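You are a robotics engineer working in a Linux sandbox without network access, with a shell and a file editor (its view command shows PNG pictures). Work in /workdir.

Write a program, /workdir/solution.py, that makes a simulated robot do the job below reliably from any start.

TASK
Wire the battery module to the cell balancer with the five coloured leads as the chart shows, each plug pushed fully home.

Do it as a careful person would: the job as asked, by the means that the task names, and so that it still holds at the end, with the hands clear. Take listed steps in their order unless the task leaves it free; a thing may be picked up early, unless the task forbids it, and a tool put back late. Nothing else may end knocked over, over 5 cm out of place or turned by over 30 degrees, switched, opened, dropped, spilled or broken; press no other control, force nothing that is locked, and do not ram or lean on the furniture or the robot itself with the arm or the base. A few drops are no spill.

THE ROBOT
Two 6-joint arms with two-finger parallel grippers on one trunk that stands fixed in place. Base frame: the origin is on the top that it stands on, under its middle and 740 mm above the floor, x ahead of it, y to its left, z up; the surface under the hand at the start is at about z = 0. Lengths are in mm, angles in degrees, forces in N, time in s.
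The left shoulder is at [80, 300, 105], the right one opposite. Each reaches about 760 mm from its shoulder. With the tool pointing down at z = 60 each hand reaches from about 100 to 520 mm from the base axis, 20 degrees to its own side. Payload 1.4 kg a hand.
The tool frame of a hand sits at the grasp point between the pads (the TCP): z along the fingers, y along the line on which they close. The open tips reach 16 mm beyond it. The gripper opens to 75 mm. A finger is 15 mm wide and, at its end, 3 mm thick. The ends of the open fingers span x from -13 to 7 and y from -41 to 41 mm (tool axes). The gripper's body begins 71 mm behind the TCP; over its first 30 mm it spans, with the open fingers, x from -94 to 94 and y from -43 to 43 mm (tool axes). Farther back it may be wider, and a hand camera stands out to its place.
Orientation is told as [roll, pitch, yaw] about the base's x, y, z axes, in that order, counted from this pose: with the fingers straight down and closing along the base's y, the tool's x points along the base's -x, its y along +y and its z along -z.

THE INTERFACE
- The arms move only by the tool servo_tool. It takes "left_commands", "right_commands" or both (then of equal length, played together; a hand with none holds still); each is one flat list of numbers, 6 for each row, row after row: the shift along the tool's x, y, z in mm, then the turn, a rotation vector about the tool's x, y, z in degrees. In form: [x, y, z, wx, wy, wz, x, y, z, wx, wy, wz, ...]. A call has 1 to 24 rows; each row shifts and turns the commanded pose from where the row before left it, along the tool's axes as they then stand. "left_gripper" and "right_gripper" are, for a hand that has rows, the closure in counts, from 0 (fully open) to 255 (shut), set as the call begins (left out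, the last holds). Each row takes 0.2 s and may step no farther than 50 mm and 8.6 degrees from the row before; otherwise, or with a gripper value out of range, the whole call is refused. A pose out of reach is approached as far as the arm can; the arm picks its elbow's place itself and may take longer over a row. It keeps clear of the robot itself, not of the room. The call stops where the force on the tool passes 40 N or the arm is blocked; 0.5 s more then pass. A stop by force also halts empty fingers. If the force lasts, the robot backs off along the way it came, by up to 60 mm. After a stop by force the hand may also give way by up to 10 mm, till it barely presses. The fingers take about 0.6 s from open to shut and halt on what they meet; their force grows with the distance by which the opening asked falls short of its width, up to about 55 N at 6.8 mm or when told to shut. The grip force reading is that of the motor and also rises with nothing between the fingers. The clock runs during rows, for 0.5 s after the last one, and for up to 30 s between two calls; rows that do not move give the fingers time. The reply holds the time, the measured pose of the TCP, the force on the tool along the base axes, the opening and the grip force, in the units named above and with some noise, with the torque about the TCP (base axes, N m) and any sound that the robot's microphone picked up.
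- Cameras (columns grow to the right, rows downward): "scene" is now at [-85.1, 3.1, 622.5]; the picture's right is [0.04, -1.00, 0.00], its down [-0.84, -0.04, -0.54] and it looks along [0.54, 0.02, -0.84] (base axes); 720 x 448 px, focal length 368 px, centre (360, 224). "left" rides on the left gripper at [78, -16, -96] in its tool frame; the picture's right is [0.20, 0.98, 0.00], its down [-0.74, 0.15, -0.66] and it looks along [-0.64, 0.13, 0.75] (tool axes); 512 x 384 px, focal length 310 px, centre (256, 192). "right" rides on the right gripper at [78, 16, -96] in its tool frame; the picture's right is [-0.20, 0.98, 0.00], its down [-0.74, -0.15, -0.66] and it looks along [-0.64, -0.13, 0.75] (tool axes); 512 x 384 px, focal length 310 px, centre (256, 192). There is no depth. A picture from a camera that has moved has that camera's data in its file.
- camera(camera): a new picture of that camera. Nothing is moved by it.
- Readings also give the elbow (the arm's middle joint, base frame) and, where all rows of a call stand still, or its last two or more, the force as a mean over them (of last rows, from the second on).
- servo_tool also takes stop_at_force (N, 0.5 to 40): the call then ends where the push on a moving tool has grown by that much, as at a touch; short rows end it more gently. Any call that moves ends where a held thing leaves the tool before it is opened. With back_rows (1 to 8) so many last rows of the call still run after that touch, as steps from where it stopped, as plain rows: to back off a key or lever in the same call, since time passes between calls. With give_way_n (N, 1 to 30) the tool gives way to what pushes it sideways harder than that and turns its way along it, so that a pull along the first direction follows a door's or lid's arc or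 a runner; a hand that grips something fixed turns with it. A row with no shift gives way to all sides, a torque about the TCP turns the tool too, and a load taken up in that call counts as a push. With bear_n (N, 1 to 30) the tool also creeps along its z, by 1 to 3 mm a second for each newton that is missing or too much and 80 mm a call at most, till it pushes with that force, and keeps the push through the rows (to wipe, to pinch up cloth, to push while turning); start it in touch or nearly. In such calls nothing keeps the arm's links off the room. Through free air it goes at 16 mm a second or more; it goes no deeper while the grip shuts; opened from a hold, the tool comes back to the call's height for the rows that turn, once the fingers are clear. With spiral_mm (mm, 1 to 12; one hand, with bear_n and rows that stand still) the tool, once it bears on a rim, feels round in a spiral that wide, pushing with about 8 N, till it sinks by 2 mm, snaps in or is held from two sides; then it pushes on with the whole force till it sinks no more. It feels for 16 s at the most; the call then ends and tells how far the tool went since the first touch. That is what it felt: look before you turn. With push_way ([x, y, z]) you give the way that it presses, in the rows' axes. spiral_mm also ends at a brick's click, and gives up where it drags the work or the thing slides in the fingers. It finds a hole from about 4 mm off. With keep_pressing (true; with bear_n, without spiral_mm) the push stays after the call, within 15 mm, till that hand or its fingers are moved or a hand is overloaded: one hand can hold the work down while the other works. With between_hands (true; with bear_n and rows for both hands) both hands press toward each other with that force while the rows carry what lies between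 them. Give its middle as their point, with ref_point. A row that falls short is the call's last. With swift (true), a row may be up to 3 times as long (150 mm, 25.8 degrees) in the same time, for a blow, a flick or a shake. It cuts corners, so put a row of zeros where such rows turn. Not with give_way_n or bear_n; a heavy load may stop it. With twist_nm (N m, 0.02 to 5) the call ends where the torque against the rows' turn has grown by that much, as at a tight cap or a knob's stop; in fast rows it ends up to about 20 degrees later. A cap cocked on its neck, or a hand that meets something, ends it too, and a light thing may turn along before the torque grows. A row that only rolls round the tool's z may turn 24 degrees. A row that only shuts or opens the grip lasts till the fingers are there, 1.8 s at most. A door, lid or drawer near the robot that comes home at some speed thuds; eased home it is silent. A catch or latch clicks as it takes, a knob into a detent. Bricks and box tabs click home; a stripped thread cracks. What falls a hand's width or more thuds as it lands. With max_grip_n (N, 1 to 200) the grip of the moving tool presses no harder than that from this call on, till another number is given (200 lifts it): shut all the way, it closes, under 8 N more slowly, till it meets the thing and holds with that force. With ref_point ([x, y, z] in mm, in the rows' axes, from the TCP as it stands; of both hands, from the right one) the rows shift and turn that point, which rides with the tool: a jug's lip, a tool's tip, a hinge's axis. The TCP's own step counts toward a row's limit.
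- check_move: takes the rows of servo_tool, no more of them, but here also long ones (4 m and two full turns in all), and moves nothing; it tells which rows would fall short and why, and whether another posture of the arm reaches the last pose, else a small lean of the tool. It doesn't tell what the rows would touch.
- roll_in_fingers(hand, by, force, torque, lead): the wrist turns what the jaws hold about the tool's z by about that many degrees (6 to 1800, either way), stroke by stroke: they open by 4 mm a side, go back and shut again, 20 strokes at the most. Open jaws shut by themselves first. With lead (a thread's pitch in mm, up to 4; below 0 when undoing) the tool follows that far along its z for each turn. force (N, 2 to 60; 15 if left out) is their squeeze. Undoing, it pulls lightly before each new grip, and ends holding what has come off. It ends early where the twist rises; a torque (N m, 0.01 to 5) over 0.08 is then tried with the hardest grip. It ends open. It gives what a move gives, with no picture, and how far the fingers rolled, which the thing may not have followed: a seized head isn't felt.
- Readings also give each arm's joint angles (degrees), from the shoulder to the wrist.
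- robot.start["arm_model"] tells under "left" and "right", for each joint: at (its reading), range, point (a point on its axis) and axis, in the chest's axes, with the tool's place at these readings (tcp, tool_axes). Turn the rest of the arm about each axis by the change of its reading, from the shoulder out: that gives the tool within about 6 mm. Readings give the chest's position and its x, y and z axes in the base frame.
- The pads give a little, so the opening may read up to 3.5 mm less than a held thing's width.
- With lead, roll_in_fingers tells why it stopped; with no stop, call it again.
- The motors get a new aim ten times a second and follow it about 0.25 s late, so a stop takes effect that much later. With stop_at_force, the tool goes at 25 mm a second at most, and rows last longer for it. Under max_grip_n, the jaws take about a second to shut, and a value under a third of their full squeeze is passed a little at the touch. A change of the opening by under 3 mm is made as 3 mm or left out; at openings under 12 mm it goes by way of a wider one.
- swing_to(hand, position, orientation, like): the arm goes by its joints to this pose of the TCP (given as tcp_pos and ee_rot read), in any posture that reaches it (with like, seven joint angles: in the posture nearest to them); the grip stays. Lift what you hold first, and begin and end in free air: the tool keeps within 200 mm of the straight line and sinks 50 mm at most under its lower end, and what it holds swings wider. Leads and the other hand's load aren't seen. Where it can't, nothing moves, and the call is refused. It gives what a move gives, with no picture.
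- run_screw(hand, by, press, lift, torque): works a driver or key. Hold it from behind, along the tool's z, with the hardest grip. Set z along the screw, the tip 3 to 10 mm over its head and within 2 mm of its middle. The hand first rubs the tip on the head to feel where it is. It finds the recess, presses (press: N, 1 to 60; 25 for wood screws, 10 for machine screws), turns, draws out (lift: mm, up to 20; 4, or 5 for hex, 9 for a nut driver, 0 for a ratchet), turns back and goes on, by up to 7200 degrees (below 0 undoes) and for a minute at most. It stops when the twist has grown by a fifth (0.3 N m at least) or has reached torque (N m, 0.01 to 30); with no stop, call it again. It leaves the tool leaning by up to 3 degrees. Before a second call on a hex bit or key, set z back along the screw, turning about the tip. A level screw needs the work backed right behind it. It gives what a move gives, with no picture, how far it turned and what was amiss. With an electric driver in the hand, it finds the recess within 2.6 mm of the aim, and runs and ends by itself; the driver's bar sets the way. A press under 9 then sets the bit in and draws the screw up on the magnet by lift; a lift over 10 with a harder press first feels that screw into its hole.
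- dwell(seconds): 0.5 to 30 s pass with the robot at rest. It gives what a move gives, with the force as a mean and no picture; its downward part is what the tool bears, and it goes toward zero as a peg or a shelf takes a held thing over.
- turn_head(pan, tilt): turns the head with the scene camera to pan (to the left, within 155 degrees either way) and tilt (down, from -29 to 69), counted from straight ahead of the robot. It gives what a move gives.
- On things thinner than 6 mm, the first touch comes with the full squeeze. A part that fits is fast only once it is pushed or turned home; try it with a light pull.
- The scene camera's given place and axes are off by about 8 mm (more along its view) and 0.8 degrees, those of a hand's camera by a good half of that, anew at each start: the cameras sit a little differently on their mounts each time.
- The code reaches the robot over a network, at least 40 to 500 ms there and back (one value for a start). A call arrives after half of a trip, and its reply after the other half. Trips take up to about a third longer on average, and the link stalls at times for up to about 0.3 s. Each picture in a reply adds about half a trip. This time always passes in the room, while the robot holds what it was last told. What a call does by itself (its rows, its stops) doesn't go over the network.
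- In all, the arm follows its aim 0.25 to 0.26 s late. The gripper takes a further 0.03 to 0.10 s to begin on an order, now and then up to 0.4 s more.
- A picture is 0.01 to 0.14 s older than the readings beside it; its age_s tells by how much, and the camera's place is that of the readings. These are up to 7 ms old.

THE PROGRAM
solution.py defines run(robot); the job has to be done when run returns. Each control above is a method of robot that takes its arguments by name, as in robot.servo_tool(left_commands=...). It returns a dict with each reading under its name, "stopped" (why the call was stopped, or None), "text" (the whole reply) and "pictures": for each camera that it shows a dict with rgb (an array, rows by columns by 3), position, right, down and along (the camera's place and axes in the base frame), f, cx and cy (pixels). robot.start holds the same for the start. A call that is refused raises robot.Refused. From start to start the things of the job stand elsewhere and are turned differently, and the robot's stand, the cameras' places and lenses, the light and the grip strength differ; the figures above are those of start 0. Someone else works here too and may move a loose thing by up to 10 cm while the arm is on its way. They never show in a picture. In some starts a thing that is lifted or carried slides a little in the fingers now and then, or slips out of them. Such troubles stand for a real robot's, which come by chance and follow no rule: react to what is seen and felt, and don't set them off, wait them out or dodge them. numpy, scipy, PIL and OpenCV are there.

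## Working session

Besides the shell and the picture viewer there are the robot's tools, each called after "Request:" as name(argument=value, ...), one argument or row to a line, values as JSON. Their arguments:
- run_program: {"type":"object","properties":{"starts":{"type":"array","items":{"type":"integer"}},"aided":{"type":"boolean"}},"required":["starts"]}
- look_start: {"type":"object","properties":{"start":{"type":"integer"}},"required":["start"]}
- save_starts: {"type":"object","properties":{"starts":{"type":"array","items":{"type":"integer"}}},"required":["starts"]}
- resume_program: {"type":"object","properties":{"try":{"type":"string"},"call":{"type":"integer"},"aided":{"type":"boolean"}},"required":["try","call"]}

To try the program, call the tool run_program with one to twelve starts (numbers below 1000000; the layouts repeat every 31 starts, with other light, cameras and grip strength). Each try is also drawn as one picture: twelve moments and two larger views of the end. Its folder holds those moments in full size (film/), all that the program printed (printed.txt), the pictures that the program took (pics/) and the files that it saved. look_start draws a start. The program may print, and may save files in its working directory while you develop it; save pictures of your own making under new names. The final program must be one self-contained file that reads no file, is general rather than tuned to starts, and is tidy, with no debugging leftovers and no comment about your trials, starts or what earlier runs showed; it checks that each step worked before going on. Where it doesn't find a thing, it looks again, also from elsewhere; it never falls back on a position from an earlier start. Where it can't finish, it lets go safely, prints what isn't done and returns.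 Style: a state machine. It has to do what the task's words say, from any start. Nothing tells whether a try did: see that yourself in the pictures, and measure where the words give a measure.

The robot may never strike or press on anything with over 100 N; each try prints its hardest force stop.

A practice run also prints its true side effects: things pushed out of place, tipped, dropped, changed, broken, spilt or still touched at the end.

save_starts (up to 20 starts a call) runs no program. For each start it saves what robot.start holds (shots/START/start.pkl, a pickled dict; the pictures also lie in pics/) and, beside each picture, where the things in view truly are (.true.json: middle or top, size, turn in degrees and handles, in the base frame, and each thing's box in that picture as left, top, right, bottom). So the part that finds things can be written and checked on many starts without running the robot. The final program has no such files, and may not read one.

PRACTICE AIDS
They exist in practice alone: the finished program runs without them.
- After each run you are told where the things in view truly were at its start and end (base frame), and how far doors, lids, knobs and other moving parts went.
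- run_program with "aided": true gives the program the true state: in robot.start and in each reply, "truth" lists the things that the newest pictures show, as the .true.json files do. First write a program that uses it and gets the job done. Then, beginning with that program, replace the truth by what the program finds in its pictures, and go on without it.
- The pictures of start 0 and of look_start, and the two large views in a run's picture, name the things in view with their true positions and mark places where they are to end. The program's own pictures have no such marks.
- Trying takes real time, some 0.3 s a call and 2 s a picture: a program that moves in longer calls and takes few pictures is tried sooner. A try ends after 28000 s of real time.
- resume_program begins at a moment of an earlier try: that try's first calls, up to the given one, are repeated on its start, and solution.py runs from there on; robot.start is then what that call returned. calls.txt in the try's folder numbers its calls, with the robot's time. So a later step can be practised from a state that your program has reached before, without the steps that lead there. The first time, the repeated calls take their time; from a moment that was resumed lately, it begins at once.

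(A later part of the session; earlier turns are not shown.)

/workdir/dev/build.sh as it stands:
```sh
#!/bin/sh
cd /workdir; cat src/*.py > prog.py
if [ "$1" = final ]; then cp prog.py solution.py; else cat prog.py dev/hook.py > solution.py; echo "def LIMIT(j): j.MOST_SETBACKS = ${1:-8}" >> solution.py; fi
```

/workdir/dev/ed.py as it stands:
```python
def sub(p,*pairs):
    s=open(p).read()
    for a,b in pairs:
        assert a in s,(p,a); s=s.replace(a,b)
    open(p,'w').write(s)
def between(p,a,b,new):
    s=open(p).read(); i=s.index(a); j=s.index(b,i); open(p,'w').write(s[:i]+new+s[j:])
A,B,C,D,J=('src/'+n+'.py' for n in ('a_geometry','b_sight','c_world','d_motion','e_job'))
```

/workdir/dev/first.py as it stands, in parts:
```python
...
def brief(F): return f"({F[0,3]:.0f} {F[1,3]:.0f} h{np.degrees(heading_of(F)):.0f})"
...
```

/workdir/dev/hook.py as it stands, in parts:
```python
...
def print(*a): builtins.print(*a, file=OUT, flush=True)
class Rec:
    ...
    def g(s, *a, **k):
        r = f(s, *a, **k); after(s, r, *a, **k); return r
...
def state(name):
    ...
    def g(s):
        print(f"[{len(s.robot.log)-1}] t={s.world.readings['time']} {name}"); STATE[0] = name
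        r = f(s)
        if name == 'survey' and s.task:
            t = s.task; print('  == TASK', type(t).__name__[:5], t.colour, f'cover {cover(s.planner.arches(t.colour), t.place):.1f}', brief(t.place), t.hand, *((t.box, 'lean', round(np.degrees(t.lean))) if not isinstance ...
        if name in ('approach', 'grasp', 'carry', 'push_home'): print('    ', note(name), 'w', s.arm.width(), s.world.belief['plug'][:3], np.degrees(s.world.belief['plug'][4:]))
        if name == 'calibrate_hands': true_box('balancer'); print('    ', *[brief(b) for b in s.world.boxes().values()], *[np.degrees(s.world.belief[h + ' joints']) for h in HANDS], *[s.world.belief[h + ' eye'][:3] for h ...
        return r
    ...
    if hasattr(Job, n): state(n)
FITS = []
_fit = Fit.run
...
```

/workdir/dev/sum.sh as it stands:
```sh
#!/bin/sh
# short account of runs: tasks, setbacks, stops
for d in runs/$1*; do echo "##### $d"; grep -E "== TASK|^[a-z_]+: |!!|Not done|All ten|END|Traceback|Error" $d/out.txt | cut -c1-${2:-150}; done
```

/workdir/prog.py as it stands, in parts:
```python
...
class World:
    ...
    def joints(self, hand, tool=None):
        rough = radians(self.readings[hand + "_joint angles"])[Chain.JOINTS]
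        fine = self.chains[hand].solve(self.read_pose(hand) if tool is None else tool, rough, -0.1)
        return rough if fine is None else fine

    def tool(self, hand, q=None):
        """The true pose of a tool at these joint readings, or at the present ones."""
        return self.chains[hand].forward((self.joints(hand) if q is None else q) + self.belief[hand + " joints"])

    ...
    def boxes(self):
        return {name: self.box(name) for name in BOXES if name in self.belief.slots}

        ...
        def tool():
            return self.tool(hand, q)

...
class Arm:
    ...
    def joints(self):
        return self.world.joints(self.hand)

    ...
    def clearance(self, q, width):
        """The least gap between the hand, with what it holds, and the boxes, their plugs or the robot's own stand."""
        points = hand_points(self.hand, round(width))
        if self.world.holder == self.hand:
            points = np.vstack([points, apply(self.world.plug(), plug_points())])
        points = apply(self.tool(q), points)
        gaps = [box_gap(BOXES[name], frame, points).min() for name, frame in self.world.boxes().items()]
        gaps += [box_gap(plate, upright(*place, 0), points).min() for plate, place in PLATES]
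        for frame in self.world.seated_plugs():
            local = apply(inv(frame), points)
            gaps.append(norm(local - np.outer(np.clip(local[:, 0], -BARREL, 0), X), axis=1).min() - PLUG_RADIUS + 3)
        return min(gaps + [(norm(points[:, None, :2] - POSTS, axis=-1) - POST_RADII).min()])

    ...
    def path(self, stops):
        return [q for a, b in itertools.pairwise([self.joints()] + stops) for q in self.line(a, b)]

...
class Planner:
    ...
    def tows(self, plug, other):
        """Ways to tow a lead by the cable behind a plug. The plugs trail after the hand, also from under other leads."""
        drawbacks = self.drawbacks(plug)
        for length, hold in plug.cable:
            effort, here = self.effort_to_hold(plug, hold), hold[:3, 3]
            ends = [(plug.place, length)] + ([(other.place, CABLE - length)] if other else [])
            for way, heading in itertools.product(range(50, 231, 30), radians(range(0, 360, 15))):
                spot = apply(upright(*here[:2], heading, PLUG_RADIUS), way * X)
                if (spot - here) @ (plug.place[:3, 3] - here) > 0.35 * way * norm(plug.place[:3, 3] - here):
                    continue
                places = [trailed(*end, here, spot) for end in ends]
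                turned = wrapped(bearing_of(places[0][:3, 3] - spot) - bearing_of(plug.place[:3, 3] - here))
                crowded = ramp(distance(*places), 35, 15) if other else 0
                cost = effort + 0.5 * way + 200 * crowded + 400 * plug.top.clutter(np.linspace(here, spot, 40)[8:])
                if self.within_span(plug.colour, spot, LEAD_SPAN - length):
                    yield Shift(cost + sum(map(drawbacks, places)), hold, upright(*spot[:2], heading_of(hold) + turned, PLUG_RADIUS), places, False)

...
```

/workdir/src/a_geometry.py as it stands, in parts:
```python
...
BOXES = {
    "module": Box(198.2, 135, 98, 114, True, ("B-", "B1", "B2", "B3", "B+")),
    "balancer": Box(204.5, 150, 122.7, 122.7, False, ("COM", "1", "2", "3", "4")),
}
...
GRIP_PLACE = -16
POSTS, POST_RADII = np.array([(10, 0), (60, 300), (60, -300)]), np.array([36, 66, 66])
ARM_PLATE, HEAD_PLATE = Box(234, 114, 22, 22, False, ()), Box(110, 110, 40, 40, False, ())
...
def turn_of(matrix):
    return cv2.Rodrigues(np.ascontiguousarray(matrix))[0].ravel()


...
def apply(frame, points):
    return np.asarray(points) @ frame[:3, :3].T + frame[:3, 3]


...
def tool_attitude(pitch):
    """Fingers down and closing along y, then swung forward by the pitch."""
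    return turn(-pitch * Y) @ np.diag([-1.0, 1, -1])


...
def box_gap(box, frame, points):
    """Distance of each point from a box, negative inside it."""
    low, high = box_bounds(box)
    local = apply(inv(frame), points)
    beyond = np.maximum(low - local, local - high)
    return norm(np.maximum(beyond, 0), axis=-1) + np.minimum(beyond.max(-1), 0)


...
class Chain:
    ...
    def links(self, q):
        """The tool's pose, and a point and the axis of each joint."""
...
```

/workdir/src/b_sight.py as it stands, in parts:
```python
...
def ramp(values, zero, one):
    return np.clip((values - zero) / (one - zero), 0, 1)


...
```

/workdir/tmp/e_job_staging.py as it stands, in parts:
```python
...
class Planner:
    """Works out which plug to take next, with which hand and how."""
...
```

View /workdir/tmp/a.png

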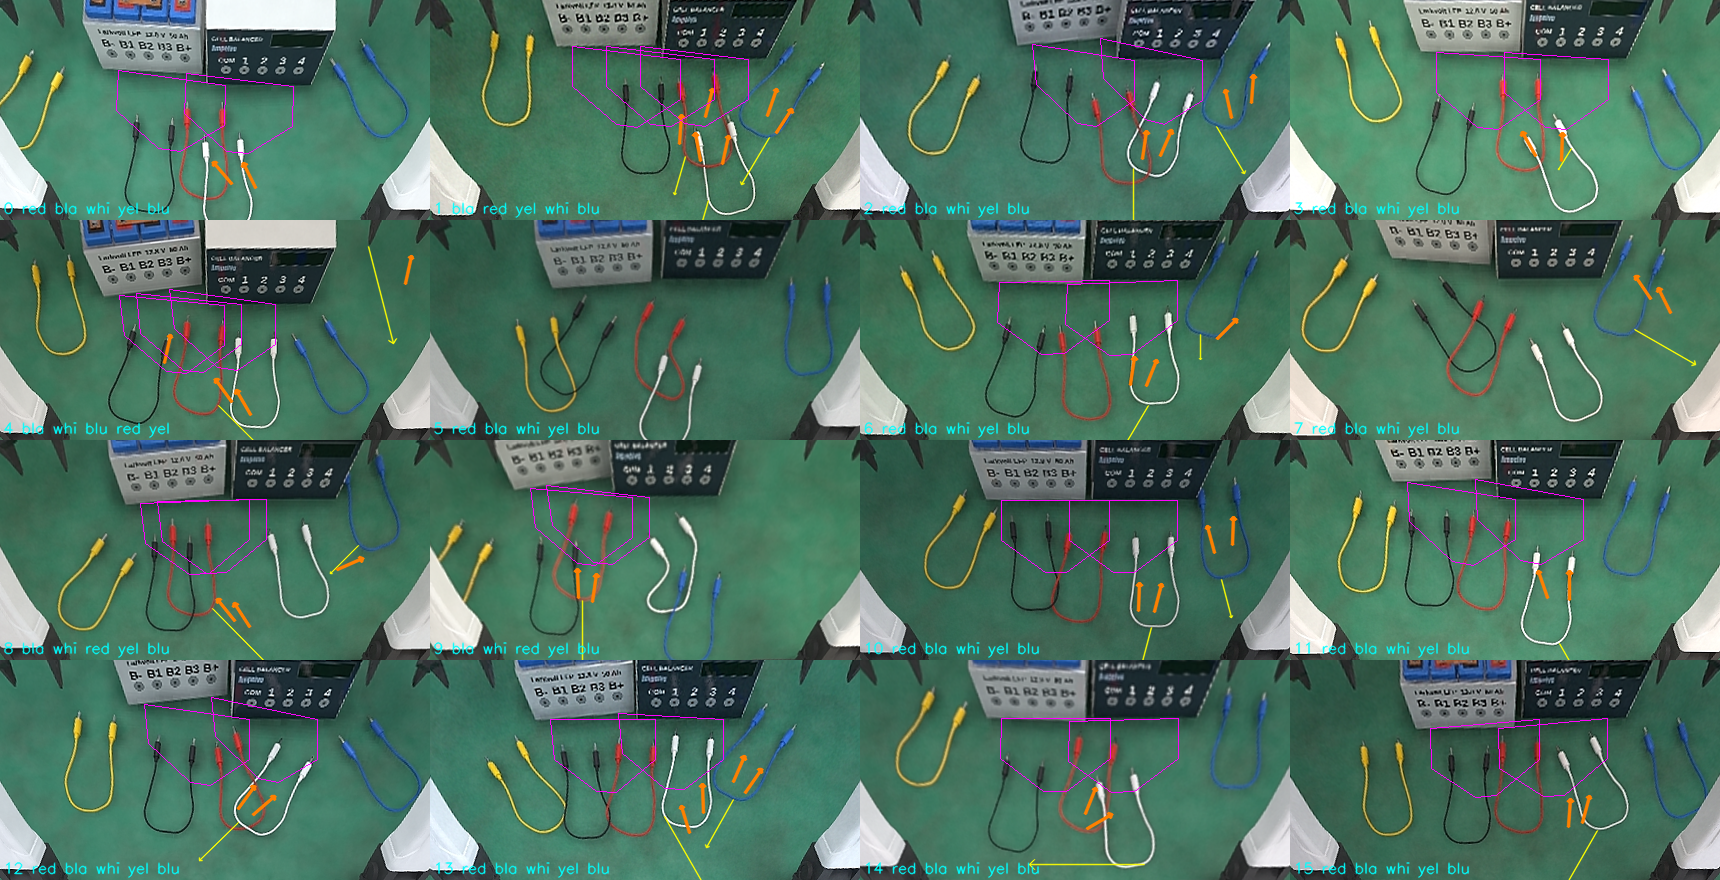

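View /workdir/tmp/b.png

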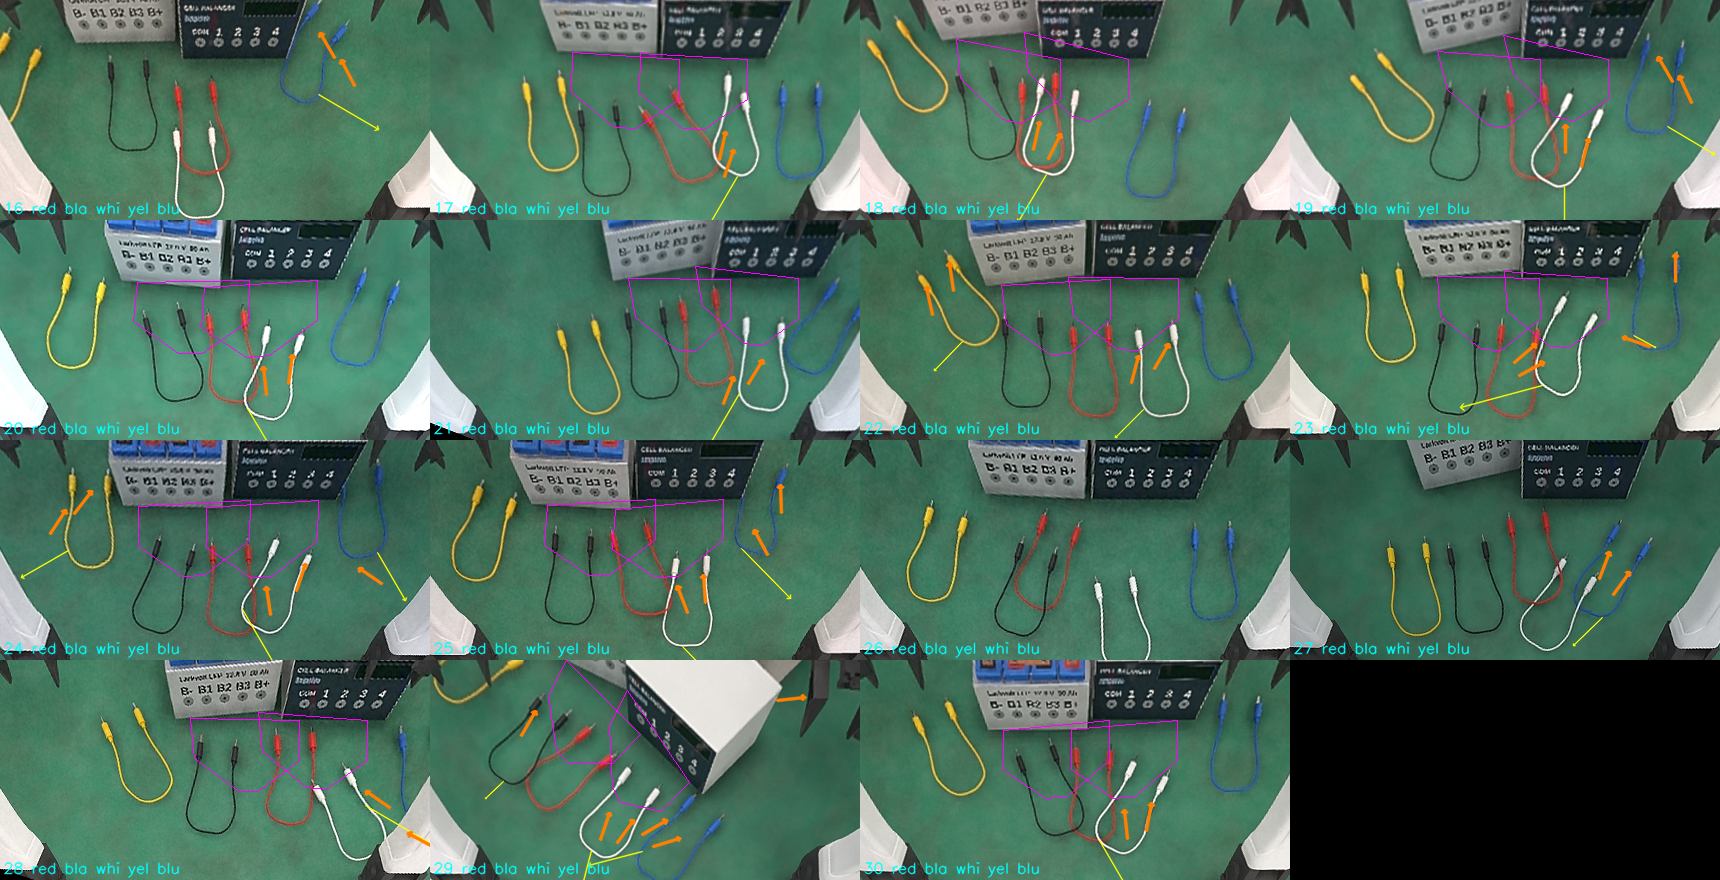

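```bash
cd /workdir && cat > tmp/e6.py <<'E'
import sys; sys.path.insert(0,'dev')
from ed import *
sub(A,('POSTS, POST_RADII = np.array([(10, 0), (60, 300), (60, -300)]), np.array([36, 66, 66])','POSTS, POST_RADII, ARM_RADIUS = np.array([(10, 0), (60, 300), (60, -300)]), np.array([36, 66, 66]), 45'))
sub(D,('''        points = apply(self.tool(q), points)
        gaps = [box_gap(BOXES[name], frame, points).min() for name, frame in self.world.boxes().items()]
''','''        tool, joints, _ = self.chain.links(q + self.world.belief[self.hand + " joints"])
        points, forearm = apply(tool, points), np.linspace(joints[2], joints[4], 10)
        gaps = [norm(forearm[:, :2] - POSTS[0], axis=1).min() - POST_RADII[0] - ARM_RADIUS]
        gaps += [box_gap(BOXES[name], frame, points).min() for name, frame in self.world.boxes().items()]
'''))
sub(J,('''                cost = effort + 0.5 * way + 200 * crowded + 400''','''                cramped = ramp(min(norm(spot[:2] - POSTS, axis=1) - POST_RADII), 130, 50)
                cost = effort + 0.5 * way + 200 * crowded + 100 * cramped + 400'''))
sub('dev/hook.py',("        if name in ('approach', 'grasp'","        if name == 'survey' and isinstance(s.task, Drawing): print('  == EXPECT', *[brief(p) for G, sh in SHIFTS if G is s.task.goal for p in sh.places][:2], np.degrees([turn_of(g[:3, :3] @ tool_attitude(0).T) for g in s.task.grips]).round().tolist()); SHIFTS.clear()\n        if name in ('approach', 'grasp'"),
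("FITS = []","""SHIFTS = []; _df = Planner.drawings_for
def drawings_for(c, s, w):
    for t in _df(c, s, w): SHIFTS.append((t.goal, s)); yield t
Planner.drawings_for = staticmethod(drawings_for)
FITS = []"""))
sub('dev/sum.sh',('== TASK|','== TASK|== EXP|== HID|'))
E
python3 tmp/e6.py; sh dev/build.sh 12; export OMP_NUM_THREADS=1; (PIC=tmp/b.png python3 dev/first.py 17 18 19 20 21 22 > tmp/p2.txt 2>&1 &) ; python3 dev/first.py 2 6 9 10 12 13; sleep 5; cat tmp/p2.txt
```

```text
2 red:lm bla:lm whi:[tow r 106 2s] yel:lm blu:[tow r 82 2s] 
6 red:lm bla:rm whi:[tow r 290 14s] yel:lm blu:[tow r 36 1s] 
9 bla:lm whi:rb red:[tow r 198 5s] yel:lm blu:lb 
10 red:lm bla:rm whi:[tow r 188 9s] yel:lm blu:[tow r 66 2s] 
12 red:lm bla:lm whi:[tow l 93 2s] yel:lm blu:rb 
13 red:lm bla:lb whi:[tow r 130 3s] yel:lm blu:[tow r 65 3s] 
17 red:rm bla:rm whi:[tow r 176 3s] yel:lm blu:rb 
18 red:rm bla:rm whi:[tow l 100 2s] yel:lm blu:rb 
19 red:lm bla:lb whi:[tow r 96 2s] yel:lm blu:[tow r 83 2s] 
20 red:rm bla:rm whi:[tow r 121 2s] yel:lm blu:rb 
21 red:lm bla:lm whi:[tow l 119 2s] yel:lm blu:rb 
22 red:lm bla:lm whi:[tow r 86 3s] yel:[tow l 87 3s] blu:rb 
```

```bash
cd /workdir && ls && wc -l src/*.py solution.py && cat dev/build.sh && cat dev/hook.py
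```

```text
dev
pics
prog.py
runs
shots
solution.py
src
start0
tmp
tools_m.py
   238 src/a_geometry.py
   418 src/b_sight.py
   195 src/c_world.py
   252 src/d_motion.py
   745 src/e_job.py
  1967 solution.py
  3815 total
#!/bin/sh
cd /workdir; cat src/*.py > prog.py
if [ "$1" = final ]; then cp prog.py solution.py; else cat prog.py dev/hook.py > solution.py; echo "def LIMIT(j): j.MOST_SETBACKS = ${1:-8}" >> solution.py; fi


# ================= dev hook =================
import builtins, pickle, time, traceback, os
np.set_printoptions(suppress=True, linewidth=200, precision=1)
OUT = open(os.environ.get('OUTF', 'out.txt'), 'w')
def print(*a): builtins.print(*a, file=OUT, flush=True)
class Rec:
    def __init__(s, robot):
        s.r, s.start, s.Refused, s.log, s.truth = robot, robot.start, robot.Refused, [('start', {}, robot.start)], robot.start.get('truth')
        s.module, s.old = None, []
        if 'RESUME' in globals():
            def dec(r): return dict(r, pictures={c: dict(p, rgb=cv2.imdecode(p['rgb'], 1)) for c, p in r['pictures'].items()})
            s.old = [(n, k, dec(r)) for n, k, r in pickle.load(open(f'/workdir/runs/{RESUME[0]}/log.pkl', 'rb'))[:RESUME[1] + 1]]
            s.start = s.old[0][2]; s.log = [s.old[0]]; s.truth = s.start.get('truth')
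    def __getattr__(s, name):
        def call(**k):
            i = len(s.log); assert i >= len(s.old) or s.old[i][0] == name, f'diverged at {i}'
            r = s.old[i][2] if i < len(s.old) else getattr(s.r, name)(**k); s.log.append((name, k, r)); s.truth = r.get('truth') or s.truth
            for t in s.truth or []:
                if 'module' in t['name']:
                    m = (*t['centre'][:2], t['yaw'])
                    if s.module and m != s.module: print('      !! module moved', s.module, m) if norm(np.subtract(m, s.module)) > 2.5 else None
                    s.module = m
            if r.get('stopped'): print('      !! stop', r['stopped'][:110])
            if 'out of reach' in r['text']: print('      !!', [l for l in r['text'].splitlines() if 'out of reach' in l][0][40:200])
            if r.get('heard'): print('      heard', r['heard'])
            return r
        return call
    def save(s):
        out = []
        for n, k, r in s.log:
            r = dict(r); r['pictures'] = {c: dict(p, rgb=cv2.imencode('.png', np.asarray(p['rgb']))[1]) for c, p in (r.get('pictures') or {}).items()}
            out.append((n, k, r))
        pickle.dump(out, open('log.pkl', 'wb')); pickle.dump(REC, open('rec.pkl', 'wb'))
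JOB = None; REC = []; STATE = ['']; BAL = []
def brief(F): return f"({F[0,3]:.0f} {F[1,3]:.0f} {F[2,3]:.0f} h{np.degrees(heading_of(F)):.0f})"
def true_box(name):
    if name == 'module':
        m = JOB.robot.module
        return m and upright(m[0], m[1], radians(m[2] + 90)) @ pose(-67.5 * X)
    if not BAL:
        b = JOB.world.belief['balancer']
        BAL.append(upright(min((419.5, 369.5), key=lambda v: abs(v - b[0])), round((b[1] + 38) / 50) * 50 - 38, 0) if abs(b[2]) < .2 else JOB.world.box('balancer'))
    return BAL[0]
def true_plug(colour, near):
    T = [t for t in (JOB.robot.truth or []) if t['name'] == colour + ' banana plug']
    if not T: return None
    t = min(T, key=lambda t: norm(np.array(t['centre']) - near[:3, 3]))
    return upright(*t['centre'][:2], radians(t['yaw'] + 90), t['centre'][2]) @ pose(rotation=turn(radians(90 - t['tilt']) * Y)) @ pose((9.5, 0, 0))
def note(kind, **more):
    j = JOB; w = j.world
    if not isinstance(j.task, (Plugging, Pressing)): return ''
    F = j.arm.tool() @ w.plug() if w.holder else w.plug()
    S = j.socket(); bel = inv(S) @ F; G = true_plug(j.task.colour, F); B = true_box(j.task.box) if G is not None else None
    tru = None if B is None else inv(B @ socket_in_box(j.planner.rows[j.task.colour])) @ G
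    REC.append(dict(kind=kind, state=STATE[0], call=len(j.robot.log) - 1, hand=j.task.hand, colour=j.task.colour, box=j.task.box, lean=j.task.lean, q=j.arm.joints(), aim=j.arm.aim.copy(),
                    way=j.arm.way.copy(), off=w.belief[j.task.hand + ' joints'].copy(), plug=w.plug(), bel=bel, tru=tru, held=bool(w.holder), **more))
    tip = apply(bel, PIN * X)
    if tru is None: return f"tip {tip}"
    if not w.holder: return f"err {(inv(tru) @ bel)[:3, 3]} {np.degrees(heading_of(inv(tru) @ bel)):.1f}"
    return f"tip {tip} true {apply(tru, PIN * X)} p{np.degrees(-tru[2, 0]):.0f} h{np.degrees(heading_of(tru)):.0f}"
def wrap(cls, name, after):
    f = getattr(cls, name)
    def g(s, *a, **k):
        r = f(s, *a, **k); after(s, r, *a, **k); return r
    g.__name__ = name; setattr(cls, name, g)
def state(name):
    f = getattr(Job, name)
    def g(s):
        print(f"[{len(s.robot.log)-1}] t={s.world.readings['time']} {name}"); STATE[0] = name
        r = f(s)
        if name == 'survey' and s.task:
            t = s.task; print('  == TASK', type(t).__name__[:5], t.colour, f'cover {cover(s.planner.arches(t.colour), t.place):.1f}', brief(t.place), t.hand, *((t.box, 'lean', round(np.degrees(t.lean))) if not isinstance(t, Drawing) else ('DRAW to', brief(t.goal))), 'cost', round(t.cost))
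        if name == 'survey' and isinstance(s.task, Drawing): print('  == EXPECT', *[brief(p) for G, sh in SHIFTS if G is s.task.goal for p in sh.places][:2], np.degrees([turn_of(g[:3, :3] @ tool_attitude(0).T) for g in s.task.grips]).round().tolist()); SHIFTS.clear()
        if name in ('approach', 'grasp', 'carry', 'push_home'): print('    ', note(name), 'w', s.arm.width(), s.world.belief['plug'][:3], np.degrees(s.world.belief['plug'][4:]))
        if name == 'calibrate_hands': true_box('balancer'); print('    ', *[brief(b) for b in s.world.boxes().values()], *[np.degrees(s.world.belief[h + ' joints']) for h in HANDS], *[s.world.belief[h + ' eye'][:3] for h in HANDS])
        return r
    g.__name__ = name; setattr(Job, name, g)
for n in 'clear_view study_bench calibrate_hands survey approach grasp lift shed carry enter push_home let_go recover set_down inspect draw_clear withdraw regrip give_up'.split():
    if hasattr(Job, n): state(n)
SHIFTS = []; _df = Planner.drawings_for
def drawings_for(c, s, w):
    for t in _df(c, s, w): SHIFTS.append((t.goal, s)); yield t
Planner.drawings_for = staticmethod(drawings_for)
FITS = []
_fit = Fit.run
def fit_run(s, least):
    F0 = inv(s.view.camera()) @ s.frame(); r = _fit(s, least); d = inv(F0) @ inv(s.view.camera()) @ s.frame()
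    what = [n for n, sl in s.belief.slots.items() if sl[0] in s.slots and n not in s.view.blocks] or ['fingers']
    print(f"      fit[{len(JOB.robot.log)-1}] {what[0]} n={len(s.outline.points)} hits={s.hits:.2f} {'ok' if r else 'REJ'} d={d[:3,3]} {np.degrees(turn_of(d[:3,:3]))}")
    if os.environ.get('FITS'): FITS.append((len(JOB.robot.log) - 1, what[0], s.view.project(s.outline.points, s.frame()), r, s.view))
    return r
Fit.run = fit_run
MOVES = []
def after_follow(s, r, path, closure=None, free=True):
    e = s.tool()[:3, 3] - s.tool(path[-1])[:3, 3]
    print(f"      move n={len(path)} at {s.tool()[:3,3]} err {e}", note('move', goal=path[-1], free=free) if STATE[0] == 'enter' else '')
wrap(Arm, 'follow', after_follow)
wrap(Job, 'push', lambda s, r, d, f, *a: print(f"      push {f} {note('push', force=f)} F {s.world.readings[s.task.hand+'_contact_force']} bend {np.degrees(s.arm.aim-s.arm.joints())[3:5]}"))
wrap(Job, 'look_at_socket', lambda s, r: print('      looked', note('look')))
wrap(Arm, 'creep', lambda s, r, p, *T: print('      creep err', apply(s.tool(), p) - apply(T[-1], p), note('creep') if STATE[0] == 'enter' else ''))
wrap(World, 'fit_loose_plug', lambda s, r, v, *a: print('      lying', note('lying')))
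wrap(Job, 'feel_hole', lambda s, r, a: print('    feel', a, r, note('feel', result=r)))
wrap(Job, 'gaps_in', lambda s, r, b: print('gaps:', b, ' '.join(f'{c[:3]}{np.array(g)}' for c, g in r.items())))
wrap(Planner, 'order', lambda s, r, l: print('      order', *r))
wrap(Planner, 'hidden_end', lambda s, r, c, *a: print('  == HIDDEN', c, r and brief(r.place)))
wrap(TopView, 'plugs', lambda s, r, c: print('      plugs', c, ' '.join(f"{x.merit:.2f}{brief(x.frame)}" for x in r)))
def run(robot):
    global JOB
    rec = Rec(robot); JOB = Job(rec); t0 = time.process_time()
    if 'LIMIT' in globals(): LIMIT(JOB)
    try: JOB.run()
    except Exception: print(traceback.format_exc())
    finally:
        print('END t', JOB.world.readings['time'], 'cpu', round(time.process_time() - t0), 'setbacks', JOB.setbacks)
        builtins.print('seated', sum(map(len, JOB.world.seated.values())), 'setbacks', JOB.setbacks)
        if not os.environ.get('OUTF'): rec.save()
```

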